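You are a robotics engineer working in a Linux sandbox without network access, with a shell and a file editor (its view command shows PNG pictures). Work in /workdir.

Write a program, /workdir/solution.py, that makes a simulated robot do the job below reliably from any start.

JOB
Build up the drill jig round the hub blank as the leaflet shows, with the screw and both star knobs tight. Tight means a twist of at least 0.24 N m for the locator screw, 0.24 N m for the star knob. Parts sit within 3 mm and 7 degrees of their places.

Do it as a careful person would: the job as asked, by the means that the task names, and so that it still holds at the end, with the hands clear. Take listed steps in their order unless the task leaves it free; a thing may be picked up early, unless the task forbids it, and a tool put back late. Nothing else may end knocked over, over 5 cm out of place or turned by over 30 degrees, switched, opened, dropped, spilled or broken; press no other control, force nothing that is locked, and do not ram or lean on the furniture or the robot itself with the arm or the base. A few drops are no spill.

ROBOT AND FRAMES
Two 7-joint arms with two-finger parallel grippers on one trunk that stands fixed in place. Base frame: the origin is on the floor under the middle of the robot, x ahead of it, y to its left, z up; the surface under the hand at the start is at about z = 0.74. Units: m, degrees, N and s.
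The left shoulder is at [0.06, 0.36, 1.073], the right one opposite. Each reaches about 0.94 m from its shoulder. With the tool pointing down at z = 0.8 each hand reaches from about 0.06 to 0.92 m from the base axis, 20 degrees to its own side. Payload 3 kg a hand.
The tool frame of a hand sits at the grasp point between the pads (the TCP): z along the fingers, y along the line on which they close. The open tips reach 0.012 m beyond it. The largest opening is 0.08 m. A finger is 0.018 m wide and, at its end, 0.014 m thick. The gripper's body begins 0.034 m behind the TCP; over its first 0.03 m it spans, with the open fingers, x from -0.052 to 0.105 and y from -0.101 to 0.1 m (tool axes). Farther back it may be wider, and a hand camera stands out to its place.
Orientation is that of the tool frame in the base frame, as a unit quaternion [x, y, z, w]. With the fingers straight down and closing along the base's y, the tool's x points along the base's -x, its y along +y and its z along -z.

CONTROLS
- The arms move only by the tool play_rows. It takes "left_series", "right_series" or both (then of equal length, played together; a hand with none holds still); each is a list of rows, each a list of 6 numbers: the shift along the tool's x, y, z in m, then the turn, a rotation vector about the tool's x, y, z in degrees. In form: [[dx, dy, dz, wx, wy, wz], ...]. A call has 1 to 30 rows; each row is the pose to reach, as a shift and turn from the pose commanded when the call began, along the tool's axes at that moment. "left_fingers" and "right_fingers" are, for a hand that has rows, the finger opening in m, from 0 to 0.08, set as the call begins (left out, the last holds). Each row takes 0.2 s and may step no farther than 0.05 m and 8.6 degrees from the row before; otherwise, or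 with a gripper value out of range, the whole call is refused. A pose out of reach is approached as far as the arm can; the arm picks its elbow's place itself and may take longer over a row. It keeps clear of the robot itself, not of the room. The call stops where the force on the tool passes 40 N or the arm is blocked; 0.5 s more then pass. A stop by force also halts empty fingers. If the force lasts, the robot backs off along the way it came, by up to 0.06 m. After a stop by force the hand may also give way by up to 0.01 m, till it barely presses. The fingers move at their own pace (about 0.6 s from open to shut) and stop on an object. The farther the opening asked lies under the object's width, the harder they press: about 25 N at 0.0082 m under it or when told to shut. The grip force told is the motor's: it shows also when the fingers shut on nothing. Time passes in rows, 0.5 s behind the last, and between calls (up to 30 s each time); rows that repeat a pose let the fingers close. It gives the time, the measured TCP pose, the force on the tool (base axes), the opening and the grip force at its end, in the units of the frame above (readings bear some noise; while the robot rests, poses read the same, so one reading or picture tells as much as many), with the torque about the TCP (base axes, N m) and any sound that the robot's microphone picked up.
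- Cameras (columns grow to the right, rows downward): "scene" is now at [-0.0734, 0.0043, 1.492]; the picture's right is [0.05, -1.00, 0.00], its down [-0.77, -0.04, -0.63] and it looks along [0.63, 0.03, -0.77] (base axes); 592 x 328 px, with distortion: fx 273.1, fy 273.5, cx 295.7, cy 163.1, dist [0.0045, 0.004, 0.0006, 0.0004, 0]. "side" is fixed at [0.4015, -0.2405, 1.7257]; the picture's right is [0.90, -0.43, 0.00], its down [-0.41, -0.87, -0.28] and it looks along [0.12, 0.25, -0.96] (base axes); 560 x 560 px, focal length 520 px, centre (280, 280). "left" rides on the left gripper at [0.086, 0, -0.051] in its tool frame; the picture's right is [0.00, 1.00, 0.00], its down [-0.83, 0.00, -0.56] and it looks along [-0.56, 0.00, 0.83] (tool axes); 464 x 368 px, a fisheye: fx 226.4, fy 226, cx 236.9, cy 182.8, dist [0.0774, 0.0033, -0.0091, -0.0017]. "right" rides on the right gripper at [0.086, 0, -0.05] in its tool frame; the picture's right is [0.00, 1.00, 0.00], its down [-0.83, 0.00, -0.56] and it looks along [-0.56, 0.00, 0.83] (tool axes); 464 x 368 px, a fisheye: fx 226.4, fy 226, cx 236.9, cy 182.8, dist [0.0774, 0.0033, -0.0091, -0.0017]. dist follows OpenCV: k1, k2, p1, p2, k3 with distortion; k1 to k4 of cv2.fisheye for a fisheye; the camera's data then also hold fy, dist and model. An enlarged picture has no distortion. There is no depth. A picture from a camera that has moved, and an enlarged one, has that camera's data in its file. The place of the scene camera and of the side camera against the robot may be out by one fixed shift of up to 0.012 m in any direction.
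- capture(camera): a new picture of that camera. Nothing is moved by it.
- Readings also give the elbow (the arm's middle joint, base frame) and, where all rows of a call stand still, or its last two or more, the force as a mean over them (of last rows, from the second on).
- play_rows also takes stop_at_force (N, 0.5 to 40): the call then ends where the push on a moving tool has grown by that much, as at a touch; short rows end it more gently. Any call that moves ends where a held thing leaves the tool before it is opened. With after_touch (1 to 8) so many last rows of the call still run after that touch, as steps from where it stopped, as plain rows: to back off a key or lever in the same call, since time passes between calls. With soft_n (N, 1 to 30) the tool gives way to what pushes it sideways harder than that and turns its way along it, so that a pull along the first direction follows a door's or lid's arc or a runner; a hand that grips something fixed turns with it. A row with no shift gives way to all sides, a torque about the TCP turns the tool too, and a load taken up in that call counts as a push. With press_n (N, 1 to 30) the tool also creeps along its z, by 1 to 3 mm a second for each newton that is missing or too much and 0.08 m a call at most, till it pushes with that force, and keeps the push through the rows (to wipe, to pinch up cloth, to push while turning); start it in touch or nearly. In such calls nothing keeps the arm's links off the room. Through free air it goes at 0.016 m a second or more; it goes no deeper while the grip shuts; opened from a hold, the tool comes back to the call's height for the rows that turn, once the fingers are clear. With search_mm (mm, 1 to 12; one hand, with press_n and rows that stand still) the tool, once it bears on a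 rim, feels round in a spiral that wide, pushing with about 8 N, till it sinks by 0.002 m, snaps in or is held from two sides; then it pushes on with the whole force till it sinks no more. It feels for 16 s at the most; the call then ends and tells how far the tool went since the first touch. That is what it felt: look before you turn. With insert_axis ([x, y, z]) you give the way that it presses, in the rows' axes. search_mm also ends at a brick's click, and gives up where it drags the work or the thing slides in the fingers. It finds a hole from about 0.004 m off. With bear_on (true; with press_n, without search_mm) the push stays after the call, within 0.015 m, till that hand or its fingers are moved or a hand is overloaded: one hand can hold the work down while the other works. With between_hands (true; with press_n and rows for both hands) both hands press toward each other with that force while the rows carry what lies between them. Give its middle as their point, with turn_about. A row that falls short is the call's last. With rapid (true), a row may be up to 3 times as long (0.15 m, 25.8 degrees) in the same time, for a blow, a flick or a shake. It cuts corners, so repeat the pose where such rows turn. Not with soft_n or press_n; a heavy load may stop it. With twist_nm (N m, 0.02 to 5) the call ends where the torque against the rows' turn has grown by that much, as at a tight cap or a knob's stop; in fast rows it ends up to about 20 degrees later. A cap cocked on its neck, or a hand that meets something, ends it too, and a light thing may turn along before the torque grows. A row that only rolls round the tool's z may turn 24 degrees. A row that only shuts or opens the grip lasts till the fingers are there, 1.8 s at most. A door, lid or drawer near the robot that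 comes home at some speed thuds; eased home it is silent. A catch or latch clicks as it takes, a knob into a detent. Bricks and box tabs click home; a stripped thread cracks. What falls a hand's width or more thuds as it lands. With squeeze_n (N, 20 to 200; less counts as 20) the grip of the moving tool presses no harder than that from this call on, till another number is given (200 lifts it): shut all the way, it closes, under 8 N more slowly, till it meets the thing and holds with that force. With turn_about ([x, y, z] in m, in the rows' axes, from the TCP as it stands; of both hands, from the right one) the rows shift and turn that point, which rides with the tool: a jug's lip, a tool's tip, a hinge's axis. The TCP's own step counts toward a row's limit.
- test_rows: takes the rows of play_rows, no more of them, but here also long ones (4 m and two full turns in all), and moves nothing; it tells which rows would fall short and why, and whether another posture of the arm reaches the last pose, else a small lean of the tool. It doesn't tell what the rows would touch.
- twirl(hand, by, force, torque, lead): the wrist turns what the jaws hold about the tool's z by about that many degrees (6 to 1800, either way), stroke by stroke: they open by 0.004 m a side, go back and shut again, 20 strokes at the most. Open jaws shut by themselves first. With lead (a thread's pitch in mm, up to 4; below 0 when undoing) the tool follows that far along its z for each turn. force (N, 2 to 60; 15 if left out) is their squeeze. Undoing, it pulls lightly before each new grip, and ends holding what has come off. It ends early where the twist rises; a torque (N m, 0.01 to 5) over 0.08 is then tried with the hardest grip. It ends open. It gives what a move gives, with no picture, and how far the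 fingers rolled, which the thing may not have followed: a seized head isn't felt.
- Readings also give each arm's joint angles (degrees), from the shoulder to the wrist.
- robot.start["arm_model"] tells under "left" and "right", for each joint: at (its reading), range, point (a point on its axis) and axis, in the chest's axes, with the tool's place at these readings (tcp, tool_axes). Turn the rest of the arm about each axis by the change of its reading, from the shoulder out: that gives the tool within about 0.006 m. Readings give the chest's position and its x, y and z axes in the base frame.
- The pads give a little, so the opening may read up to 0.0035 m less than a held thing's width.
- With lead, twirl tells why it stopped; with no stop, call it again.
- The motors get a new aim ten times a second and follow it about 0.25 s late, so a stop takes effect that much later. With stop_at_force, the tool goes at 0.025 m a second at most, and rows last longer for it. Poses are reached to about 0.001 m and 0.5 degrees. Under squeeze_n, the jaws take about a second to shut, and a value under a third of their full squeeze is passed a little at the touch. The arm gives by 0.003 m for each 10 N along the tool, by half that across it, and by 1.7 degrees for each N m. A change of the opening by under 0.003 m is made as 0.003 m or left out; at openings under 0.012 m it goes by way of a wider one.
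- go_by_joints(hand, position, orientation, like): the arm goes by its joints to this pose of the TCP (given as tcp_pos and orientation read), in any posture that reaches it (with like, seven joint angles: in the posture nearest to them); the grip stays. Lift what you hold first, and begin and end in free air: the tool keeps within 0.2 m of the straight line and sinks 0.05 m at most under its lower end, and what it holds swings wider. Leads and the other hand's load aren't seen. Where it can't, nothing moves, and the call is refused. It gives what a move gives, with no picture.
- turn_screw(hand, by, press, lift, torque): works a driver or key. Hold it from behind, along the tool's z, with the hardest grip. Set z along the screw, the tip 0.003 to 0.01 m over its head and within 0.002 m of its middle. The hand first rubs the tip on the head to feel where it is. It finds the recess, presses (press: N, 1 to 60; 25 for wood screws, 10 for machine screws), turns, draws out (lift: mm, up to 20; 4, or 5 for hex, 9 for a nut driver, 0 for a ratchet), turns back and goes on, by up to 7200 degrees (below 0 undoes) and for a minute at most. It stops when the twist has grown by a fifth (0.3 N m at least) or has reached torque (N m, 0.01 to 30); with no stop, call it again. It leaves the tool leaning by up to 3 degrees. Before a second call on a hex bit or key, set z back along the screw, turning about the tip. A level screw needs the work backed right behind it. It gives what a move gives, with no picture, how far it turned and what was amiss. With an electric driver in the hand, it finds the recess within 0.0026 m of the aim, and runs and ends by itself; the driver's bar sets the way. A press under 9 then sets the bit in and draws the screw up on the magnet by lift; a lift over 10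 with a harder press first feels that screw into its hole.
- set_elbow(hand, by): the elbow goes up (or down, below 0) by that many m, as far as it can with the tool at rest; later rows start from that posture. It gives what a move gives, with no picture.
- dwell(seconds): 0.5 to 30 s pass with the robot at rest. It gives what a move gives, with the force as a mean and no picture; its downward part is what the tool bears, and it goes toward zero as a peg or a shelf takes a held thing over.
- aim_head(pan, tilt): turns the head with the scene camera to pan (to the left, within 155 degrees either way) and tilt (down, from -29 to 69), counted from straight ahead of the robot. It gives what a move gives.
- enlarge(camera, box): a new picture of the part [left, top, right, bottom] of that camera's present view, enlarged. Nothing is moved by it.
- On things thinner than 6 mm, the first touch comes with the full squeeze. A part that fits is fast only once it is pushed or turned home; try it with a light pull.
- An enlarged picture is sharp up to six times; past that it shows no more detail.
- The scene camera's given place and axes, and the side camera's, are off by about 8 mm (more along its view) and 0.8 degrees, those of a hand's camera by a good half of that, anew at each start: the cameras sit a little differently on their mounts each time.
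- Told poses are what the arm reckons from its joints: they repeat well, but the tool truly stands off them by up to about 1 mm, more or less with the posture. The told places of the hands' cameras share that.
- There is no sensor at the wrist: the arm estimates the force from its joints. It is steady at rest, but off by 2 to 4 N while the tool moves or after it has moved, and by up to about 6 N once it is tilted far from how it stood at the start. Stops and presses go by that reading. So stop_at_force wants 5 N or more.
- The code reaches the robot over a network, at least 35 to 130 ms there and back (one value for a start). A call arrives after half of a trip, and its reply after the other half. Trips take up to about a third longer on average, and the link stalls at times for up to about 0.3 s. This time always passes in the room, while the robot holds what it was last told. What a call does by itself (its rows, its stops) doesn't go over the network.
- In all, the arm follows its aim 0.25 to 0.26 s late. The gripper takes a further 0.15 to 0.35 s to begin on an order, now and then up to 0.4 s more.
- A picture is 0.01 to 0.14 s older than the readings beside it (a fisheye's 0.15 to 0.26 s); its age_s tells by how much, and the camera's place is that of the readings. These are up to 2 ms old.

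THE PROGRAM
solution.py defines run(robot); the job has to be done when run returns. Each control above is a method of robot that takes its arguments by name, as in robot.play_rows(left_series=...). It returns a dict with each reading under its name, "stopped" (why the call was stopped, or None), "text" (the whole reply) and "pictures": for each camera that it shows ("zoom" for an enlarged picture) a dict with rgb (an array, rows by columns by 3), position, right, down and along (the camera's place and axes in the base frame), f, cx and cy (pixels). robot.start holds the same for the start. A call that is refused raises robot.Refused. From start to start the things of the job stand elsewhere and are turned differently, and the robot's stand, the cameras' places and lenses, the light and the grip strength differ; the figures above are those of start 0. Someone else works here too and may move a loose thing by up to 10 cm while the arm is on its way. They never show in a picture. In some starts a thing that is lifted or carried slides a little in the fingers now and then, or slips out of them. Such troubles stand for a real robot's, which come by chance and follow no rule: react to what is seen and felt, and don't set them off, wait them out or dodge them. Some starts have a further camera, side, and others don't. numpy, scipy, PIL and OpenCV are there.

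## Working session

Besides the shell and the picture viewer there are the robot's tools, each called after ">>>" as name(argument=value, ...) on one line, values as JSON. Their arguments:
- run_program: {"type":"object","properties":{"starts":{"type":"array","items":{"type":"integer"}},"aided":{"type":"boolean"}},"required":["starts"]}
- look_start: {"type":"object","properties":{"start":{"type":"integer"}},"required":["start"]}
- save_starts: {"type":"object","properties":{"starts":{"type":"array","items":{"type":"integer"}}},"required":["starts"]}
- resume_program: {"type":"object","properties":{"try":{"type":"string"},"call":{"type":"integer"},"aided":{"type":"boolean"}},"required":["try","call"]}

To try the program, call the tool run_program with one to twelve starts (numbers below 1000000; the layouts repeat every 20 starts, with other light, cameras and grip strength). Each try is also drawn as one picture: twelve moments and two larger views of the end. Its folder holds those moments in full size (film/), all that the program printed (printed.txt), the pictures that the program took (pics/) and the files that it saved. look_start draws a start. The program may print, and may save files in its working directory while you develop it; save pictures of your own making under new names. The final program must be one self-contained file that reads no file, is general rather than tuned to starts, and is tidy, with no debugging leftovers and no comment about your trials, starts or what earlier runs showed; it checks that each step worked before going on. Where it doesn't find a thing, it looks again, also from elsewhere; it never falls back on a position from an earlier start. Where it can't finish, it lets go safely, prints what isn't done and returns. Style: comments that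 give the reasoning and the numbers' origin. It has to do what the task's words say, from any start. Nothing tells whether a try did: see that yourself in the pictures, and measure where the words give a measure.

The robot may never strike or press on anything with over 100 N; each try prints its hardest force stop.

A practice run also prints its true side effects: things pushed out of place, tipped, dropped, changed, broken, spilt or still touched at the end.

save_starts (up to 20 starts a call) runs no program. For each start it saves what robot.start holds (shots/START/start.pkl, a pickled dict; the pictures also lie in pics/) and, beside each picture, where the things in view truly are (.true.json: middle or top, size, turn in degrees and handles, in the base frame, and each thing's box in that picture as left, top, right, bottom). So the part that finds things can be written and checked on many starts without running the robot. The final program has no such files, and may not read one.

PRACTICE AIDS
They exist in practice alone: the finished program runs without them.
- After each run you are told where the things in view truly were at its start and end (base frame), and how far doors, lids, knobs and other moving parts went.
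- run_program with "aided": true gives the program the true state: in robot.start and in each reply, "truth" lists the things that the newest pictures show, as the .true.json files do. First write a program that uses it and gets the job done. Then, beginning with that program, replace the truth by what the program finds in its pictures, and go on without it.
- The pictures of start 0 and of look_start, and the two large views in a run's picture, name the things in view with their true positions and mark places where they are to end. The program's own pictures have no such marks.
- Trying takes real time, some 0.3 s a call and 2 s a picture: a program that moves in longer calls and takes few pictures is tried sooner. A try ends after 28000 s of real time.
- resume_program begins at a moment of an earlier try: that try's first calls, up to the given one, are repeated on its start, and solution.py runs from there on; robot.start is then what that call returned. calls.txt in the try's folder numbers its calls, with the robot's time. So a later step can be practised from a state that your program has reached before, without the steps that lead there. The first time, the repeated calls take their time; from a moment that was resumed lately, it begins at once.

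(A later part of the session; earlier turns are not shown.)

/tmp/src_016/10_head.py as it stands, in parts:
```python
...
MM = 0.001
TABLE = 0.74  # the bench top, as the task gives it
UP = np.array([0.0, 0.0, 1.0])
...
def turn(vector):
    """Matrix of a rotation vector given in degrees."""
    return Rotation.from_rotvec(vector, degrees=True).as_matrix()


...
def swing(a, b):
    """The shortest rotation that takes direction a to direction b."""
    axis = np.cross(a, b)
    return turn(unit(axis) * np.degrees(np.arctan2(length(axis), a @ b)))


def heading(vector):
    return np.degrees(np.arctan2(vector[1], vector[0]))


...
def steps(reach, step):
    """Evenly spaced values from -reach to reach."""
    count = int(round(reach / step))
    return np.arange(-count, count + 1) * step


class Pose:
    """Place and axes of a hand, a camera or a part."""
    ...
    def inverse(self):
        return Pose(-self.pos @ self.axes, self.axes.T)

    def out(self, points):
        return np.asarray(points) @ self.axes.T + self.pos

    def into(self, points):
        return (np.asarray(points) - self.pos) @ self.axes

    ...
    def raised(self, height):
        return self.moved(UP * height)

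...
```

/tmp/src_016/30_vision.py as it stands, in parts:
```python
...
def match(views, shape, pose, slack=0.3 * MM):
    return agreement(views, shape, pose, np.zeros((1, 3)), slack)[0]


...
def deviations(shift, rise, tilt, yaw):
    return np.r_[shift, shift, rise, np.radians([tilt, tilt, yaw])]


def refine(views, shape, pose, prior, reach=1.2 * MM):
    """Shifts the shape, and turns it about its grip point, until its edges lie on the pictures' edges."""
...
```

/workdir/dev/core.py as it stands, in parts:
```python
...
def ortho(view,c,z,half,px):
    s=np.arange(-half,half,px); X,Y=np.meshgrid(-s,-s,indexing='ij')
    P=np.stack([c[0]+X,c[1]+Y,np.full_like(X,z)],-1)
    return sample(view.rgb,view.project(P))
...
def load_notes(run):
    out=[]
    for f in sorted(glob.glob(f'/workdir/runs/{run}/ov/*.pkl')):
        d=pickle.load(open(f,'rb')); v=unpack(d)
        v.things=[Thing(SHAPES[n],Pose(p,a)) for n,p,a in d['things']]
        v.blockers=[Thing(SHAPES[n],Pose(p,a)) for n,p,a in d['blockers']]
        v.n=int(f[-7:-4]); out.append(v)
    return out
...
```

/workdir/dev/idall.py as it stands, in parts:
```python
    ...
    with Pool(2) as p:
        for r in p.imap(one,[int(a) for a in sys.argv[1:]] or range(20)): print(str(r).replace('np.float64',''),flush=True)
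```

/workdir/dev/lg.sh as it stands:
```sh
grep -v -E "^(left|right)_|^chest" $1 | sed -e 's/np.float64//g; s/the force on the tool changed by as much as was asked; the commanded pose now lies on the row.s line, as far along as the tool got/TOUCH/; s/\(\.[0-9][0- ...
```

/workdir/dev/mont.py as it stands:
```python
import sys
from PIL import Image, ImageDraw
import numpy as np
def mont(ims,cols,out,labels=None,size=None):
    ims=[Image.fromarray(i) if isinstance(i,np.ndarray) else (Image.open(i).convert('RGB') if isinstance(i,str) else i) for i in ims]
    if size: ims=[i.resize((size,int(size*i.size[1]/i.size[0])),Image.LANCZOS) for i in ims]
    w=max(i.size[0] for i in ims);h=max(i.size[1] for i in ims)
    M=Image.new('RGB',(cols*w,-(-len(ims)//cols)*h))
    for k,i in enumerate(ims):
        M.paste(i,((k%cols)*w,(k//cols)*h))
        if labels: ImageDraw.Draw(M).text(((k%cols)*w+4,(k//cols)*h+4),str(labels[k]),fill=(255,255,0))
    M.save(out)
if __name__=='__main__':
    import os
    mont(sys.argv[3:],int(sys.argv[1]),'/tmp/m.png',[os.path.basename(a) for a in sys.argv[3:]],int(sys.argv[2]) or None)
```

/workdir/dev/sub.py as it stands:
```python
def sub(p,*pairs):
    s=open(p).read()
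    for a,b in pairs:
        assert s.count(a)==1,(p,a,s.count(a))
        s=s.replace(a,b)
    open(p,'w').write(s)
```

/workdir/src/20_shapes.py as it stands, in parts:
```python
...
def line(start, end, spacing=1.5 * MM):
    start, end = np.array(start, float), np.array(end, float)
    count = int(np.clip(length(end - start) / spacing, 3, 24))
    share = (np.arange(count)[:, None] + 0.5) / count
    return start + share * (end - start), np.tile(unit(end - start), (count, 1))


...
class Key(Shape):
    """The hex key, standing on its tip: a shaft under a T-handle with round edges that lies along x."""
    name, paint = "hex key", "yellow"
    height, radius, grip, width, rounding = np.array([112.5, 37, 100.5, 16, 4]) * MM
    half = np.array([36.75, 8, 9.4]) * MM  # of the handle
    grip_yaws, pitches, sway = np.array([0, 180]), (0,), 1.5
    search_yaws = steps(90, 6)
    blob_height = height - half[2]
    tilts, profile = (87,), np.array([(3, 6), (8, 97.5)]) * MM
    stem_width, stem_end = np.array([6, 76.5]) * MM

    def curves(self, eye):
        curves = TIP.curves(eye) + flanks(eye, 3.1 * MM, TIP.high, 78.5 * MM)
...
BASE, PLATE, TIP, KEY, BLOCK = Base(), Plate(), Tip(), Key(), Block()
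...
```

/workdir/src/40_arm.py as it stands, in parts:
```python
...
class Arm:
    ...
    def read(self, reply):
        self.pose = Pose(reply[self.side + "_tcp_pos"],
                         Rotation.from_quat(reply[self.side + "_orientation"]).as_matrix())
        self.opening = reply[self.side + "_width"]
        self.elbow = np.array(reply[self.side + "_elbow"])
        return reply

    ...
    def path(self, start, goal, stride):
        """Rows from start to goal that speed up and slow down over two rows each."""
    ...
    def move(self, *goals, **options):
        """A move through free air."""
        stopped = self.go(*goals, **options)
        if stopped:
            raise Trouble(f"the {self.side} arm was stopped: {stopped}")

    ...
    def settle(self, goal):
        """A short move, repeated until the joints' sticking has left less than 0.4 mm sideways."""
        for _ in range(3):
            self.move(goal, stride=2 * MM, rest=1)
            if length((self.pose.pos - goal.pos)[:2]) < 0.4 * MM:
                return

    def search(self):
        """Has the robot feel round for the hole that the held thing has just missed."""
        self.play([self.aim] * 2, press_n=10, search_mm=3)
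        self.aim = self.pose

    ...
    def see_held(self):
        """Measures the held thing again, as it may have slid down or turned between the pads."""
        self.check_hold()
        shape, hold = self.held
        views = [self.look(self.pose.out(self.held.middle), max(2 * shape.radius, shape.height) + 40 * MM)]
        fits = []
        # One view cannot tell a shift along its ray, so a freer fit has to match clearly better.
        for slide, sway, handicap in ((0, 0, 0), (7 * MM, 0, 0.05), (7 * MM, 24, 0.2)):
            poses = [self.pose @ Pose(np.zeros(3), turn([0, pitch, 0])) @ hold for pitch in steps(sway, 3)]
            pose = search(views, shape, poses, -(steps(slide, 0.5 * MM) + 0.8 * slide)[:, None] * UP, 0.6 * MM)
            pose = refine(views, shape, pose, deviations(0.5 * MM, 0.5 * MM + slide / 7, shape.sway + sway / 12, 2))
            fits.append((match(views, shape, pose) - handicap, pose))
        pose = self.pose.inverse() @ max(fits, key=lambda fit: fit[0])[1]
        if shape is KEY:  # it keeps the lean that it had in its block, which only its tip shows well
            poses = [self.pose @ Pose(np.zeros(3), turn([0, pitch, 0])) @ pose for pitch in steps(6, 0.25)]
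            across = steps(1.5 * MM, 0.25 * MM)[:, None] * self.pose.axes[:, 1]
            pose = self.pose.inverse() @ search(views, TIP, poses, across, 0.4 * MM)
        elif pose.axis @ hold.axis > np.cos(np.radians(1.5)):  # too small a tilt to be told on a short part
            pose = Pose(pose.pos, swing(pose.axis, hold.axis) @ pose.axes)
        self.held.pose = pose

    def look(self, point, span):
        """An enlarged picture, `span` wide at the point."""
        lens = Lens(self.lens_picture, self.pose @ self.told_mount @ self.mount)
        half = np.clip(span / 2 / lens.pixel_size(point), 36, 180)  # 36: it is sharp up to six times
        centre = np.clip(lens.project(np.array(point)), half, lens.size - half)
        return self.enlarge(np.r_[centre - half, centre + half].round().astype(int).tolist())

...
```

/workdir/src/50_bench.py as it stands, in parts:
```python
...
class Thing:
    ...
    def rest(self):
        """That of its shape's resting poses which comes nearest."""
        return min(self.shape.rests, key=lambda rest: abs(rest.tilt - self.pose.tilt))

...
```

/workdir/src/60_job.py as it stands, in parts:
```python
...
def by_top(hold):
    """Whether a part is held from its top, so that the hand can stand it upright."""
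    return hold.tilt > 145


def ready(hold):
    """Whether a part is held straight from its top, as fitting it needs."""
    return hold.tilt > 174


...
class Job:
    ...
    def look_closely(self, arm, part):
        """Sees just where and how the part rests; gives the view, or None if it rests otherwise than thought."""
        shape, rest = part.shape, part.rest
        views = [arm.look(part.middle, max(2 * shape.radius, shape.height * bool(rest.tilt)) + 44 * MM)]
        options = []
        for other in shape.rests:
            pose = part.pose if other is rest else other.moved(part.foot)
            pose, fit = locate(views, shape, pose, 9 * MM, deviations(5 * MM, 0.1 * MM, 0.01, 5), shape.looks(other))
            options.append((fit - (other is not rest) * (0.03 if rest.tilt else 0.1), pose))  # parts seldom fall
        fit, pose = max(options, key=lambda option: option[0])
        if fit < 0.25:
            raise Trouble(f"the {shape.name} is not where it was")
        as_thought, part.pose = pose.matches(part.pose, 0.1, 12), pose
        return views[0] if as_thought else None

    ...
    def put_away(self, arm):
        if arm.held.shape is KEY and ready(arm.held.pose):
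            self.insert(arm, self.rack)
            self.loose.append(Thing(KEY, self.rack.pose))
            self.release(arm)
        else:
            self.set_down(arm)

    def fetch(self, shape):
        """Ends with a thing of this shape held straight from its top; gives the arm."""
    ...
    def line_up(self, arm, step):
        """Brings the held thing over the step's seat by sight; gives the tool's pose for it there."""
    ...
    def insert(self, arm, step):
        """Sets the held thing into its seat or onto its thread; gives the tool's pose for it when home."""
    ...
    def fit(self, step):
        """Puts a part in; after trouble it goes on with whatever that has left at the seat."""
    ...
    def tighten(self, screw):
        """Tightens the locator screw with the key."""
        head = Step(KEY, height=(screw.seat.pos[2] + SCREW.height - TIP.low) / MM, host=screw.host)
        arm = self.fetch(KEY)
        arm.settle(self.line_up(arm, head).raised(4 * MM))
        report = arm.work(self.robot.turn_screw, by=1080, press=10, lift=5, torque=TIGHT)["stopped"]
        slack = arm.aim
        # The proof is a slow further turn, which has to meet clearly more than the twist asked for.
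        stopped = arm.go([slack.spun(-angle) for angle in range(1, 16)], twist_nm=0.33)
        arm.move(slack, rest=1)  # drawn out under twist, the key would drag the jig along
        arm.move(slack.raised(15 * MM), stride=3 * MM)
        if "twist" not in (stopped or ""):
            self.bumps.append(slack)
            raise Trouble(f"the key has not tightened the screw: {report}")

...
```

View /tmp/m.png

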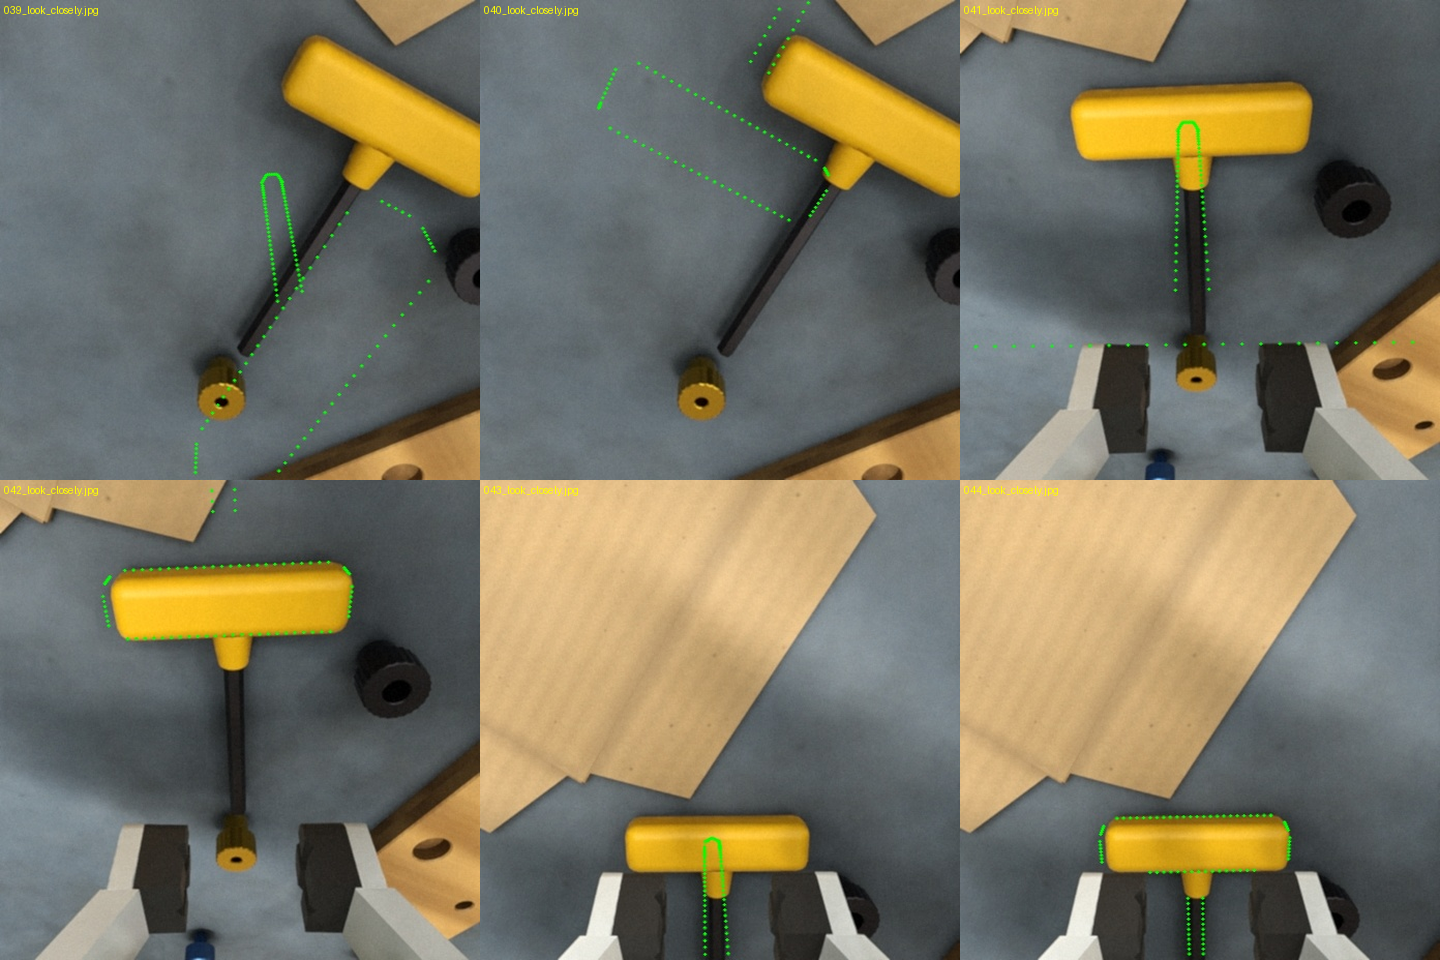

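```bash
cd /workdir && cat > /tmp/t.py <<'E'
exec(open('/workdir/dev/core.py').read())
N={v.n:v for v in load_notes('018_start406')}
V=[N[39],N[41],N[43]]
pose=N[44].things[0].pose
print(pose.pos,pose.tilt)
for k,z in ((39,8),(41,8)):
    im=ortho(N[k],pose.out(UP*62*MM),TABLE-0.0004+z*MM,0.07,0.0002)
    M=cv2.getRotationMatrix2D((350,350),-heading(pose.axis)+0,1); im=cv2.warpAffine(im,M,(700,700))
    for g in range(0,700,50): cv2.line(im,(g,0),(g,699),(255,255,255),1); cv2.line(im,(0,g),(699,g),(255,255,255),1)
    cv2.imwrite(f'/tmp/o{k}.png',im[...,::-1])
def sc(h0,h1,h2,r,V=V,pose=pose):
    KEY.half=np.array([h0,h1,h2])*MM; KEY.rounding=r*MM
    p=refine(V,KEY,pose,deviations(3*MM,1*MM,1,3),2*MM); p=refine(V,KEY,p,deviations(1*MM,1*MM,1,3),0.7*MM)
    return match(V,KEY,p),p
for h0 in (35,35.5,36,36.75):
    for r in (3,4):
        print(h0,r,[round(sc(h0,8,h2,r)[0],2) for h2 in (8,8.5,9,9.4,10)])
E
python3 /tmp/t.py| sed 's/np.float64//g'; python3 dev/mont.py 2 700 /tmp/o39.png /tmp/o41.png
```

```text
[ 0.6795 -0.2269  0.7425] 87.00056381272881
35 3 [(0.58), (0.65), (0.68), (0.68), (0.53)]
35 4 [(0.56), (0.54), (0.65), (0.67), (0.63)]
35.5 3 [(0.59), (0.61), (0.68), (0.68), (0.56)]
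35.5 4 [(0.58), (0.58), (0.65), (0.68), (0.66)]
36 3 [(0.57), (0.59), (0.67), (0.66), (0.61)]
36 4 [(0.57), (0.57), (0.64), (0.67), (0.65)]
36.75 3 [(0.53), (0.53), (0.6), (0.6), (0.58)]
36.75 4 [(0.53), (0.54), (0.58), (0.63), (0.61)]
```

View /tmp/m.png

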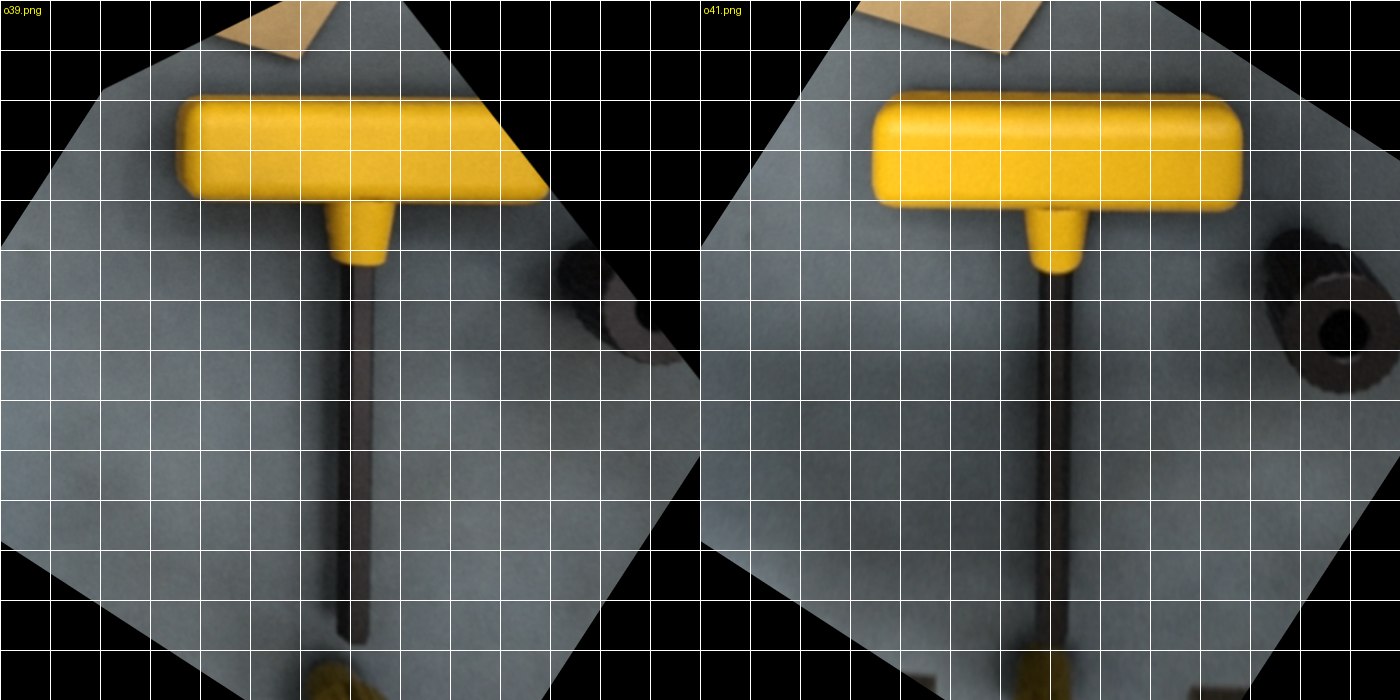

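```bash
cd /workdir && cat > /tmp/t.py <<'E'
exec(open('/workdir/dev/core.py').read())
VV=[]
for run in ('016_start406','016_start412','016_start416','016_start404','017_start412'):
    N=[v for v in load_notes(run) if v.tag=='see_held' and v.things[0].shape is KEY]
    v=N[0]; pose=v.things[0].pose
    poses=[v.tool@Pose(np.zeros(3),turn([0,p,0]))@v.tool.inverse()@pose for p in steps(6,0.25)]
    VV.append((v,search([v],TIP,poses,steps(1.5*MM,0.5*MM)[:,None]*v.tool.axes[:,1],0.4*MM)))
for h0 in (35.5,36,36.75):
  for h2 in (9,9.4,10):
    for r in (3,4):
        KEY.half=np.array([h0,8,h2])*MM; KEY.rounding=r*MM; o=[];g=[]
        for v,p in VV:
            p=refine([v],KEY,p,deviations(1*MM,1*MM,1,3)); o.append(match([v],KEY,p)); g.append(v.tool.into(p.out(UP*KEY.grip))/MM)
        print(h0,h2,r,np.round(o,2),np.mean(o).round(3),np.mean(g,0).round(2))
E
python3 /tmp/t.py
```

```text
35.5 9 3 [0.78 0.78 0.75 0.77 0.8 ] 0.775 [-0.72  0.11 -0.2 ]
35.5 9 4 [0.74 0.8  0.73 0.78 0.81] 0.772 [-0.43  0.05 -0.5 ]
35.5 9.4 3 [0.77 0.83 0.76 0.78 0.81] 0.791 [-0.68  0.1  -0.19]
35.5 9.4 4 [0.76 0.8  0.76 0.78 0.82] 0.783 [-0.41  0.06 -0.57]
35.5 10 3 [0.84 0.84 0.81 0.8  0.85] 0.828 [-0.62  0.11 -0.11]
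35.5 10 4 [0.78 0.85 0.8  0.79 0.83] 0.811 [-0.41  0.07 -0.63]
36 9 3 [0.77 0.83 0.77 0.79 0.82] 0.794 [-0.74  0.1  -0.24]
36 9 4 [0.77 0.8  0.75 0.78 0.81] 0.783 [-0.56  0.07 -0.56]
36 9.4 3 [0.77 0.83 0.82 0.79 0.83] 0.807 [-0.71  0.07 -0.02]
36 9.4 4 [0.8  0.8  0.77 0.79 0.82] 0.796 [-0.51  0.08 -0.6 ]
36 10 3 [0.83 0.85 0.82 0.82 0.86] 0.834 [-0.77  0.11 -0.15]
36 10 4 [0.8  0.85 0.8  0.8  0.87] 0.825 [-0.39  0.09 -0.55]
36.75 9 3 [0.78 0.83 0.8  0.79 0.84] 0.806 [-0.79  0.05 -0.07]
36.75 9 4 [0.8  0.81 0.77 0.79 0.82] 0.799 [-0.61  0.07 -0.49]
36.75 9.4 3 [0.83 0.87 0.79 0.81 0.88] 0.835 [-0.74  0.06 -0.07]
36.75 9.4 4 [0.81 0.86 0.82 0.8  0.83] 0.823 [-0.63  0.07 -0.5 ]
36.75 10 3 [0.83 0.84 0.8  0.85 0.86] 0.837 [-0.86  0.09 -0.26]
36.75 10 4 [0.85 0.84 0.83 0.82 0.88] 0.844 [-0.6   0.07 -0.64]
```

```bash
cd /workdir && cat > /tmp/e.py <<'E'
import sys; sys.path.insert(0,'/workdir/dev')
from sub import sub
sub('src/20_shapes.py',
('np.array([112.5, 37, 100.5, 16, 4]) * MM','np.array([112.5, 37, 100.5, 16, 3.5]) * MM'),
('np.array([36.75, 8, 9.4])','np.array([36, 8, 10])'))
sub('src/40_arm.py',
('''        pose = self.pose.inverse() @ max(fits, key=lambda fit: fit[0])[1]
        if shape is KEY:  # it keeps the lean that it had in its block, which only its tip shows well
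            poses = [self.pose @ Pose(np.zeros(3), turn([0, pitch, 0])) @ pose for pitch in steps(6, 0.25)]
            across = steps(1.5 * MM, 0.25 * MM)[:, None] * self.pose.axes[:, 1]
            pose = self.pose.inverse() @ search(views, TIP, poses, across, 0.4 * MM)
        elif pose.axis @ hold.axis > np.cos(np.radians(1.5)):  # too small a tilt to be told on a short part
            pose = Pose(pose.pos, swing(pose.axis, hold.axis) @ pose.axes)
        self.held.pose = pose
''','''        pose = self.pose.inverse() @ max(fits, key=lambda fit: fit[0])[1]
        if shape is KEY:  # it keeps the lean that it had in its block, which only its tip shows well
            poses = [self.pose @ Pose(np.zeros(3), turn([0, pitch, 0])) @ pose for pitch in steps(6, 0.25)]
            pose = search(views, TIP, poses, steps(1.5 * MM, 0.25 * MM)[:, None] * self.pose.axes[:, 1], 0.4 * MM)
            if match(views, TIP, pose, 0.4 * MM) > 0.62:  # else it stands before something black
                self.held.pose = self.pose.inverse() @ pose
        elif pose.axis @ hold.axis > np.cos(np.radians(1.5)):  # too small a tilt to be told on a short part
            self.held.pose = Pose(pose.pos, swing(pose.axis, hold.axis) @ pose.axes)
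        else:
            self.held.pose = pose
'''))
sub('src/60_job.py',
('''        views = [arm.look(part.middle, max(2 * shape.radius, shape.height * bool(rest.tilt)) + 44 * MM)]
''','''        # A fallen part may point the other way, and then has to be in the picture just as well.
        span = 2 * max(shape.radius, shape.blob_height * rest.lying) + 44 * MM
        views = [arm.look(part.pose.out(UP * shape.blob_height) if rest.lying else part.middle, span)]
'''),
('if arm.held.shape is KEY and ready(arm.held.pose):','if arm.held.shape is KEY and by_top(arm.held.pose):'),
('''host=screw.host)
        arm = self.fetch(KEY)''','''host=screw.host,
                    entry=18)  # from that much higher the black tip is seen beside the black head
        arm = self.fetch(KEY)'''),
('''        arm.settle(self.line_up(arm, head).raised(4 * MM))
''','''        goal = self.line_up(arm, head)
        arm.move(goal.raised(7 * MM), stride=8 * MM)
        arm.settle(goal.raised(4 * MM))
'''),
('if "twist" not in (stopped or ""):','if "torque grew" not in (stopped or ""):'))
E
python3 /tmp/e.py && cat >> dev/core.py <<'E'
def dev_tally(robot):
    pass
E
sed -i '/^def dev_tally/,$d' dev/core.py; sh dev/mk.sh
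```

```text
(no output)
```

>>> run_program(starts=[404,316,216,406])

```text
start 404: the program ran to its end; ended at 1412 s after 509 calls; force stops 0; side effects: none; picture: runs/019_start404/film.png
truly, at the start (base frame, m): jig base middle [0.535, -0.09, 0.783], turned -90.0 degrees; centre locator middle [0.329, -0.078, 0.753], turned 103.0 degrees; rest button middle [0.66, -0.014, 0.749], turned -117.0 degrees; rest button middle [0.661, -0.234, 0.749], turned 126.0 degrees; rest button middle [0.496, -0.413, 0.749], turned -172.0 degrees; hub blank middle [0.611, 0.096, 0.754], turned 16.0 degrees; bush plate middle [0.318, 0.063, 0.759], turned -58.0 degrees; spacer sleeve middle [0.66, -0.122, 0.761], turned 125.0 degrees; spacer sleeve middle [0.354, -0.383, 0.761], turned -31.0 degrees; large drill bush middle [0.66, -0.189, 0.751], turned 70.0 degrees; large drill bush middle [0.633, -0.343, 0.751], turned -26.0 degrees; small drill bush middle [0.577, -0.393, 0.751], turned 106.0 degrees; small drill bush middle [0.471, 0.035, 0.751], turned -75.0 degrees; locator screw middle [0.374, -0.263, 0.761], turned 167.0 degrees; star knob middle [0.43, -0.098, 0.751], turned 39.0 degrees; star knob middle [0.395, -0.174, 0.751], turned 121.0 degrees
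truly, at the end (base frame, m): jig base middle [0.534, -0.091, 0.783], turned -90.0 degrees; centre locator middle [0.535, -0.091, 0.77], turned 143.0 degrees; rest button middle [0.516, -0.06, 0.76], turned 152.0 degrees; rest button middle [0.516, -0.122, 0.76], turned -164.0 degrees; rest button middle [0.57, -0.09, 0.76], turned 147.0 degrees; hub blank middle [0.535, -0.091, 0.784], turned -4.0 degrees; bush plate middle [0.534, -0.09, 0.82], turned 90.0 degrees; spacer sleeve middle [0.534, -0.163, 0.781], turned -177.0 degrees; spacer sleeve middle [0.533, -0.019, 0.781], turned 6.0 degrees; large drill bush middle [0.559, -0.116, 0.814], turned 169.0 degrees; large drill bush middle [0.51, -0.065, 0.814], turned 8.0 degrees; small drill bush middle [0.559, -0.066, 0.814], turned 153.0 degrees; small drill bush middle [0.51, -0.116, 0.814], turned -93.0 degrees; locator screw middle [0.534, -0.091, 0.77], turned 80.0 degrees; star knob middle [0.534, -0.163, 0.825], turned 169.0 degrees; star knob middle [0.534, -0.019, 0.825], turned 106.0 degrees
Setback: the right arm was stopped: stopped in row 3 (right hand): the held thing left the tool; the commanded pose is now the measured one.
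The jig is built.

start 316: the program ran to its end; ended at 1433 s after 554 calls; force stops 0; side effects: none; picture: runs/019_start316/film.png
truly, at the start (base frame, m): jig base middle [0.585, 0.11, 0.783], turned -90.0 degrees; centre locator middle [0.52, 0.24, 0.753], turned 84.0 degrees; rest button middle [0.682, -0.154, 0.749], turned 28.0 degrees; rest button middle [0.49, 0.087, 0.749], turned 10.0 degrees; rest button middle [0.571, 0.289, 0.749], turned -114.0 degrees; hub blank middle [0.701, 0.337, 0.754], turned -170.0 degrees; bush plate middle [0.391, 0.286, 0.759], turned -89.0 degrees; spacer sleeve middle [0.539, -0.168, 0.761], turned -113.0 degrees; spacer sleeve middle [0.587, -0.224, 0.761], turned 101.0 degrees; large drill bush middle [0.421, -0.002, 0.751], turned -115.0 degrees; large drill bush middle [0.406, 0.098, 0.751], turned 159.0 degrees; small drill bush middle [0.484, 0.024, 0.751], turned 32.0 degrees; small drill bush middle [0.489, 0.136, 0.751], turned 50.0 degrees; locator screw middle [0.481, 0.233, 0.761], turned -75.0 degrees; star knob middle [0.684, 0.103, 0.751], turned -1.0 degrees; star knob middle [0.352, 0.1, 0.751], turned 31.0 degrees
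truly, at the end (base frame, m): jig base middle [0.584, 0.11, 0.783], turned -90.0 degrees; centre locator middle [0.584, 0.11, 0.77], turned 53.0 degrees; rest button middle [0.566, 0.141, 0.76], turned 107.0 degrees; rest button middle [0.566, 0.078, 0.76], turned 120.0 degrees; rest button middle [0.621, 0.109, 0.76], turned -63.0 degrees; hub blank middle [0.585, 0.11, 0.784], turned 180.0 degrees; bush plate middle [0.584, 0.109, 0.82], turned -90.0 degrees; spacer sleeve middle [0.585, 0.182, 0.781], turned -104.0 degrees; spacer sleeve middle [0.585, 0.038, 0.781], turned 126.0 degrees; large drill bush middle [0.609, 0.084, 0.814], turned -116.0 degrees; large drill bush middle [0.56, 0.134, 0.814], turned 168.0 degrees; small drill bush middle [0.609, 0.134, 0.814], turned 52.0 degrees; small drill bush middle [0.559, 0.085, 0.814], turned -24.0 degrees; locator screw middle [0.584, 0.11, 0.77], turned -110.0 degrees; star knob middle [0.585, 0.182, 0.825], turned -124.0 degrees; star knob middle [0.584, 0.038, 0.825], turned -73.0 degrees
Setback: the key has not tightened the screw: the bit has found no recess.
Setback: the right arm was stopped: stopped in row 7 (right hand): the held thing left the tool; the commanded pose is now the measured one.
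Setback: the left arm was stopped: stopped in row 8 (left hand): the held thing left the tool; the commanded pose is now the measured one.
The jig is built.

start 216: the program ran to its end; ended at 1313 s after 523 calls; force stops 0; side effects: none; picture: runs/019_start216/film.png
truly, at the start (base frame, m): jig base middle [0.585, 0.11, 0.783], turned -90.0 degrees; centre locator middle [0.52, 0.24, 0.753], turned 84.0 degrees; rest button middle [0.682, -0.154, 0.749], turned 28.0 degrees; rest button middle [0.49, 0.087, 0.749], turned 10.0 degrees; rest button middle [0.571, 0.289, 0.749], turned -114.0 degrees; hub blank middle [0.701, 0.337, 0.754], turned -170.0 degrees; bush plate middle [0.391, 0.286, 0.759], turned -89.0 degrees; spacer sleeve middle [0.539, -0.168, 0.761], turned -113.0 degrees; spacer sleeve middle [0.587, -0.224, 0.761], turned 101.0 degrees; large drill bush middle [0.421, -0.002, 0.751], turned -115.0 degrees; large drill bush middle [0.406, 0.098, 0.751], turned 159.0 degrees; small drill bush middle [0.484, 0.024, 0.751], turned 32.0 degrees; small drill bush middle [0.489, 0.136, 0.751], turned 50.0 degrees; locator screw middle [0.481, 0.233, 0.761], turned -75.0 degrees; star knob middle [0.684, 0.103, 0.751], turned -1.0 degrees; star knob middle [0.352, 0.1, 0.751], turned 31.0 degrees
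truly, at the end (base frame, m): jig base middle [0.585, 0.11, 0.783], turned -90.0 degrees; centre locator middle [0.585, 0.111, 0.77], turned 54.0 degrees; rest button middle [0.567, 0.079, 0.76], turned 47.0 degrees; rest button middle [0.567, 0.141, 0.76], turned -10.0 degrees; rest button middle [0.621, 0.11, 0.76], turned -63.0 degrees; hub blank middle [0.585, 0.11, 0.784], turned -180.0 degrees; bush plate middle [0.584, 0.11, 0.82], turned -90.0 degrees; spacer sleeve middle [0.585, 0.182, 0.781], turned -83.0 degrees; spacer sleeve middle [0.585, 0.038, 0.781], turned -20.0 degrees; large drill bush middle [0.609, 0.085, 0.814], turned -106.0 degrees; large drill bush middle [0.559, 0.136, 0.814], turned 169.0 degrees; small drill bush middle [0.609, 0.136, 0.814], turned 52.0 degrees; small drill bush middle [0.559, 0.086, 0.814], turned 3.0 degrees; locator screw middle [0.585, 0.11, 0.77], turned -114.0 degrees; star knob middle [0.585, 0.038, 0.825], turned -52.0 degrees; star knob middle [0.584, 0.182, 0.825], turned -63.0 degrees
Setback: the star knob is not where it was.
The jig is built.

start 406: the program ran to its end; ended at 855 s after 405 calls; force stops 0; side effects: none; picture: runs/019_start406/film.png
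truly, at the start (base frame, m): jig base middle [0.635, 0.06, 0.783], turned -90.0 degrees; centre locator middle [0.447, 0.106, 0.753], turned -80.0 degrees; rest button middle [0.76, -0.081, 0.749], turned 175.0 degrees; rest button middle [0.461, -0.183, 0.749], turned -37.0 degrees; rest button middle [0.794, -0.183, 0.749], turned -168.0 degrees; hub blank middle [0.649, 0.218, 0.754], turned -99.0 degrees; bush plate middle [0.434, 0.304, 0.759], turned 84.0 degrees; spacer sleeve middle [0.488, 0.181, 0.761], turned -77.0 degrees; spacer sleeve middle [0.385, 0.102, 0.761], turned -179.0 degrees; large drill bush middle [0.748, 0.13, 0.751], turned -139.0 degrees; large drill bush middle [0.589, -0.223, 0.751], turned -152.0 degrees; small drill bush middle [0.69, -0.221, 0.751], turned 15.0 degrees; small drill bush middle [0.472, -0.053, 0.751], turned 72.0 degrees; locator screw middle [0.419, 0.153, 0.761], turned -146.0 degrees; star knob middle [0.512, 0.005, 0.751], turned -29.0 degrees; star knob middle [0.443, 0.008, 0.751], turned 12.0 degrees
truly, at the end (base frame, m): jig base middle [0.634, 0.06, 0.783], turned -90.0 degrees; centre locator middle [0.634, 0.06, 0.77], turned -91.0 degrees; rest button middle [0.617, 0.029, 0.76], turned -135.0 degrees; rest button middle [0.671, 0.06, 0.76], turned -138.0 degrees; rest button middle [0.617, 0.092, 0.76], turned -108.0 degrees; hub blank middle [0.635, 0.06, 0.784], turned -109.0 degrees; bush plate middle [0.434, 0.304, 0.759], turned 84.0 degrees; spacer sleeve middle [0.634, -0.012, 0.781], turned -88.0 degrees; spacer sleeve middle [0.635, 0.132, 0.781], turned 171.0 degrees; large drill bush middle [0.748, 0.13, 0.751], turned -139.0 degrees; large drill bush middle [0.589, -0.223, 0.751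], turned -152.0 degrees; small drill bush middle [0.69, -0.221, 0.751], turned 15.0 degrees; small drill bush middle [0.472, -0.053, 0.751], turned 72.0 degrees; locator screw middle [0.634, 0.06, 0.77], turned 158.0 degrees; star knob middle [0.512, 0.005, 0.751], turned -29.0 degrees; star knob middle [0.443, 0.008, 0.751], turned 12.0 degrees
Setback: no bush plate was found within reach.
Setback: no bush plate was found within reach.
Setback: no bush plate was found within reach.
Setback: no bush plate was found within reach.
Setback: no bush plate was found within reach.
Setback: no bush plate was found within reach.
Not done: fit the bush plate; fit the star knob; fit the star knob; fit the large drill bush; fit the large drill bush; fit the small drill bush; fit the small drill bush.
```

```bash
cd /workdir; for s in 404 316 216 406; do echo "######## $s"; sh dev/lg.sh runs/019_start$s/log.txt 330 | grep -v "^   \[" | grep -B7 -A9 -m3 "^Setback" | cut -c1-330; tail -1 runs/019_start$s/log.txt; done
```

```text
######## 404
   held [-0.0348 -1.4535 22.8814] 179.7 0.0167
   down [ 0.1369 -0.2946  0.1864] [ 0.4 -0.2  0.4]
   seat [ 0.1218 -0.2571  0.2659]
== fit rest button call 191 t 563.4 [-13. -41. -12. 159.  -9.  62. -18.] [ 54.  26. -20. 127.  18.  29.  91.]
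   pick right rest button at [ 0.6612 -0.2352  0.7479] tilt 0 hand [-0. -0.  0. -0.] cost 4.9
   seized [-0.4583  0.     23.0621] 179.9 0.0167
   >> play_rows 579.2 stopped in row 3 (right hand): the held thing left the tool; the commanded pose is now the measured one | right joints allow a turn about the tool's z of: [140.0, -250.0] / stopped in row 3 (right hand): the held thing left the tool; the commanded pose is now the measured one
Setback: the right arm was stopped: stopped in row 3 (right hand): the held thing left the tool; the commanded pose is now the measured one.
   >> set_elbow 595.8 None | right hand out of reach, approached as far as the arm can: row 1
   identified 12 of 12 [('bush plat', 0.318, 0.063, 0.758, 0), ('hub blank', 0.611, 0.095, 0.754, 0), ('hex key', 0.307, -0.227, 0.797, 0), ('star knob', 0.395, -0.174, 0.751, 0), ('small dri', 0.471, 0.035, 0.751, 0), ('large dri', 0.632, -0.344, 0.75, 0), ('small dri', 0.574, -0.393, 0.751, 0), ('spacer sl', 0.659, -0.122, 0.7
   pick right rest button at [ 0.6596 -0.2362  0.7493] tilt 0 hand [ 0. -0.  0. -0.] cost 4.1
   seized [-0.0639  0.     23.8115] 179.9 0.0167
   held [-0.2024 -0.8692 23.6374] 179.9 0.0164
   held [-0.4529 -0.9283 23.57  ] 179.9 0.0164
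   down [0.537  0.216  0.9351] [ 0.4  0.4 -0.6]
   seat [0.1348 0.241  0.1791]
== fit hub blank call 250 t 670.5 [ -7. -42. -18. 159. -14.  63. -14.] [ 18.  21.   9. 134.  -8.  25. -36.]
real 2771.892444372177 {'play_rows': [317, 1062.026354789734], 'enlarge': [175, 255.67414593696594], 'set_elbow': [6, 8.51444125175476], 'twirl': [10, 1269.5408308506012], 'turn_screw': [1, 33.887823820114136]}
######## 316
   seat [-0.4218  0.0514  0.3891]
== tighten locator screw call 118 t 303.2 [ -14.   33.   40.  118.  -34.   41. -142.] [-12. -42. -14. 159. -10.  62. -17.]
   pick left hex key at [ 0.3839 -0.0908  0.7973] tilt 0 hand [  -0.   -0.    0. -112.] cost 0.2
   seized [  0.817    0.     100.6156] 179.8 0.0156
   held [  2.1869  -0.0168 100.2524] 178.9 0.0158
   held [  3.4495   0.4438 100.0481] 178.2 0.0158
   >> turn_screw 392.8 the bit has found no recess | turned: 0.0 / stopped: the bit has found no recess
Setback: the key has not tightened the screw: the bit has found no recess.
   held [  2.4173   0.8295 100.2165] 178.7 0.0158
   held [ 2.3152  0.8229 99.9288] 178.7 0.0158
   >> turn_screw 423.5 the grip bears no more twist | turned: 4.0 / stopped: the grip bears no more twist
   >> play_rows 425.1 stopped in row 5 (left hand): the torque grew by the amount asked; the commanded pose is now the measured one | left joints allow a turn about the tool's z of: [180.0, -220.0] / stopped in row 5 (left hand): the torque grew by the amount asked; the commanded pose is now the measured one
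== return_key call 155 t 428.0 [ -2.  21.  28. 122. -13.  38. -53.] [-12. -42. -14. 159. -10.  62. -17.]
   held [ 4.2313  0.6229 99.7256] 177.7 0.0158
   held [ 3.8715  0.118  99.7168] 177.9 0.0158
   down [-0.1553 -0.3443 -1.8392] [-2.6  1.   6.4]
== fit rest button call 166 t 446.5 [ 16.  21.  37. 127. -19.  36. -44.] [-12. -42. -14. 159. -10.  62. -17.]
--
   held [ 0.011   0.0681 24.4161] 179.9 0.0397
   down [ 0.2154 -0.3283  0.9621] [-1.6 -0.7 -0.4]
   seat [ 0.1776 -0.0539  0.7832]
== fit spacer sleeve call 253 t 577.8 [ 30.  26.  -4. 121.   4.  33. -48.] [-23. -41.  -3. 160.  -2.  62. -24.]
   pick right spacer sleeve at [ 0.5875 -0.2251  0.7611] tilt 0 hand [ 0. -0.  0. 60.] cost 0.0
   seized [ 0.0933  0.     39.2693] 179.9 0.0213
   >> play_rows 596.4 stopped in row 7 (right hand): the held thing left the tool; the commanded pose is now the measured one | right joints allow a turn about the tool's z of: [200.0, -200.0] / stopped in row 7 (right hand): the held thing left the tool; the commanded pose is now the measured one
Setback: the right arm was stopped: stopped in row 7 (right hand): the held thing left the tool; the commanded pose is now the measured one.
   identified 10 of 10 [('bush plat', 0.39, 0.285, 0.757, 0), ('hex key', 0.384, -0.09, 0.796, 0), ('small dri', 0.485, 0.023, 0.751, 0), ('small dri', 0.488, 0.136, 0.751, 0), ('spacer sl', 0.538, -0.169, 0.762, 0), ('large dri', 0.421, -0.003, 0.752, 0), ('star knob', 0.356, -0.221, 0.753, 0), ('star knob', 0.351, 0.099, 0.753
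   pick left spacer sleeve at [ 0.5385 -0.1689  0.762 ] tilt 0 hand [  0.  -0.   0. -70.] cost 0.6
   seized [-0.1601  0.     38.631 ] 179.9 0.0211
   >> play_rows 675.0 stopped in row 8 (left hand): the held thing left the tool; the commanded pose is now the measured one | left joints allow a turn about the tool's z of: [210.0, -180.0] / stopped in row 8 (left hand): the held thing left the tool; the commanded pose is now the measured one
Setback: the left arm was stopped: stopped in row 8 (left hand): the held thing left the tool; the commanded pose is now the measured one.
   >> set_elbow 696.0 None | left hand out of reach, approached as far as the arm can: row 1
   identified 10 of 10 [('bush plat', 0.391, 0.285, 0.758, 0), ('hex key', 0.384, -0.088, 0.797, 0), ('small dri', 0.488, 0.136, 0.751, 0), ('small dri', 0.484, 0.024, 0.75, 0), ('large dri', 0.405, 0.098, 0.75, 0), ('star knob', 0.355, -0.221, 0.753, 0), ('spacer sl', 0.582, -0.188, 0.762, 0), ('star knob', 0.351, 0.1, 0.752, 0
   pick left spacer sleeve at [ 0.5566 -0.1015  0.7746] tilt 0 hand [  0.  -0.   0. -90.] cost 0.0
   seized [-0.0267  0.     39.0462] 179.8 0.0213
   held [-0.2894 -0.2739 39.1043] 179.8 0.0213
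   held [-0.4818 -0.5155 38.9651] 179.8 0.0213
   down [-0.012  -0.3645  0.5929] [ 0.1 -2.2  1.3]
   seat [0.1737 0.2944 0.2673]
== fit spacer sleeve call 349 t 779.0 [  0.  23.  18. 126. -13.  33. -32.] [ -1. -44. -24. 158. -18.  64. -11.]
real 2872.858426809311 {'play_rows': [339, 1132.6980061531067], 'set_elbow': [7, 12.377433776855469], 'enlarge': [198, 294.86616826057434], 'twirl': [8, 1021.2530045509338], 'turn_screw': [2, 154.15701127052307]}
######## 216
== find_jig call 0 t 0 [  4. -30.   4. 151.   2.  59.   6.] [23. 25.  5. 88. -2. 67. 29.]
   calibrated right True
   calibrated left True
== make_room call 29 t 54.2 [  2.  14.  24. 118.  -8.  49.   1.] [-15. -41. -10. 159.  -8.  62. -20.]
   identified 16 of 16 [('bush plat', 0.39, 0.286, 0.758, 0), ('hub blank', 0.7, 0.337, 0.755, 0), ('hex key', 0.384, -0.09, 0.797, 0), ('small dri', 0.488, 0.137, 0.75, 0), ('small dri', 0.484, 0.025, 0.751, 0), ('locator s', 0.48, 0.233, 0.762, 0), ('rest butt', 0.489, 0.088, 0.749, 0), ('star knob', 0.351, 0.1, 0.751, 0), ('l
   pick left star knob at [0.6836 0.1035 0.751 ] tilt 0 hand [ 0. -0.  0. -1.] cost 1.1
Setback: the star knob is not where it was.
   identified 16 of 16 [('bush plat', 0.39, 0.286, 0.758, 0), ('hub blank', 0.7, 0.338, 0.754, 0), ('hex key', 0.385, -0.09, 0.799, 0), ('small dri', 0.488, 0.137, 0.75, 0), ('small dri', 0.485, 0.025, 0.751, 0), ('star knob', 0.351, 0.1, 0.752, 0), ('large dri', 0.405, 0.098, 0.75, 0), ('rest butt', 0.57, 0.29, 0.75, 0), ('rest
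   pick left star knob at [0.6891 0.1726 0.7514] tilt 0 hand [  -1.  -20.    0. -183.] cost 8.0
   seized [-9.3013  0.     23.7861] 160.0 0.0304
   set down star knob
   held [-9.1883 -0.4689 23.4828] 160.0 0.0304
   set down at [ 0.3744 -0.1994  0.7394]
== fit centre locator call 104 t 214.7 [ 92.  43. -29. 104.  -1.  40. -80.] [ -8. -42. -17. 159. -12.  63. -15.]
   pick left centre locator at [0.5191 0.2412 0.7524] tilt 0 hand [  0.  -0.   0. -30.] cost 0.5
   seized [ 0.1628  0.     23.4309] 179.8 0.0235
real 2697.9440410137177 {'play_rows': [330, 1150.2713923454285], 'enlarge': [182, 257.22430205345154], 'set_elbow': [2, 3.953212261199951], 'twirl': [8, 1023.3019404411316], 'turn_screw': [1, 37.92632031440735]}
######## 406
   pick left spacer sleeve at [0.488  0.1802 0.7606] tilt 0 hand [ -0.  -0.   0. -70.] cost 0.0
   seized [ 0.1332  0.     38.8776] 179.8 0.0213
   held [ 0.0669 -0.7673 38.9404] 179.8 0.0213
   held [ 0.0516 -0.8764 39.3325] 179.8 0.0213
   down [-0.1418  0.548   0.8207] [-0.3  0.9  0.5]
   seat [ 0.3411 -0.1018  0.2745]
== fit bush plate call 266 t 544.9 [ 29.  40.   5.  95.  -5.  46. -44.] [-11. -42. -15. 159. -11.  63. -17.]
Setback: no bush plate was found within reach.
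   >> set_elbow 564.8 None | left hand out of reach, approached as far as the arm can: row 1
   identified 8 of 8 [('bush plat', 0.433, 0.303, 0.758, 0), ('hex key', 0.406, -0.097, 0.797, 0), ('star knob', 0.444, 0.008, 0.751, 0), ('large dri', 0.747, 0.13, 0.751, 0), ('large dri', 0.587, -0.224, 0.752, 0), ('star knob', 0.512, 0.005, 0.752, 0), ('small dri', 0.469, -0.055, 0.753, 0), ('small dri', 0.689, -0.222, 0.751,
Setback: no bush plate was found within reach.
   identified 8 of 8 [('bush plat', 0.434, 0.304, 0.759, 0), ('hex key', 0.405, -0.097, 0.797, 0), ('star knob', 0.443, 0.008, 0.753, 0), ('large dri', 0.748, 0.13, 0.75, 0), ('star knob', 0.512, 0.005, 0.752, 0), ('small dri', 0.689, -0.222, 0.752, 0), ('large dri', 0.587, -0.224, 0.752, 0), ('small dri', 0.47, -0.054, 0.748, 0
Setback: no bush plate was found within reach.
   identified 8 of 8 [('bush plat', 0.434, 0.303, 0.759, 0), ('hex key', 0.406, -0.097, 0.799, 0), ('small dri', 0.47, -0.055, 0.75, 0), ('star knob', 0.443, 0.008, 0.752, 0), ('large dri', 0.748, 0.13, 0.75, 0), ('small dri', 0.689, -0.222, 0.752, 0), ('large dri', 0.588, -0.224, 0.752, 0), ('star knob', 0.51, 0.003, 0.751, 0)]
Setback: no bush plate was found within reach.
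   identified 8 of 8 [('bush plat', 0.433, 0.304, 0.758, 0), ('hex key', 0.406, -0.097, 0.797, 0), ('star knob', 0.443, 0.008, 0.753, 0), ('large dri', 0.747, 0.13, 0.751, 0), ('star knob', 0.512, 0.005, 0.752, 0), ('large dri', 0.588, -0.224, 0.752, 0), ('small dri', 0.689, -0.222, 0.752, 0), ('small dri', 0.471, -0.054, 0.748,
Setback: no bush plate was found within reach.
   identified 8 of 8 [('bush plat', 0.433, 0.303, 0.759, 0), ('hex key', 0.407, -0.097, 0.795, 0), ('star knob', 0.443, 0.008, 0.753, 0), ('large dri', 0.747, 0.13, 0.75, 0), ('star knob', 0.512, 0.005, 0.752, 0), ('small dri', 0.47, -0.054, 0.749, 0), ('small dri', 0.689, -0.222, 0.751, 0), ('large dri', 0.587, -0.224, 0.752, 0
Setback: no bush plate was found within reach.
== leave call 404 t 853.0 [ -8. -42. -18. 158. -13.  63. -15.] [ 12. -26.  -0. 155.  -0.  51.  11.]
== leave call 404 t 853.0 [ -8. -42. -18. 158. -13.  63. -15.] [ 12. -26.  -0. 155.  -0.  51.  11.]
Not done: fit the bush plate; fit the star knob; fit the star knob; fit the large drill bush; fit the large drill bush; fit the small drill bush; fit the small drill bush.
real 1502.448216676712 {'play_rows': [241, 744.171844959259], 'enlarge': [160, 230.81365299224854], 'twirl': [2, 177.635990858078], 'turn_screw': [1, 37.82783246040344], 'set_elbow': [1, 1.0193767547607422]}
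```

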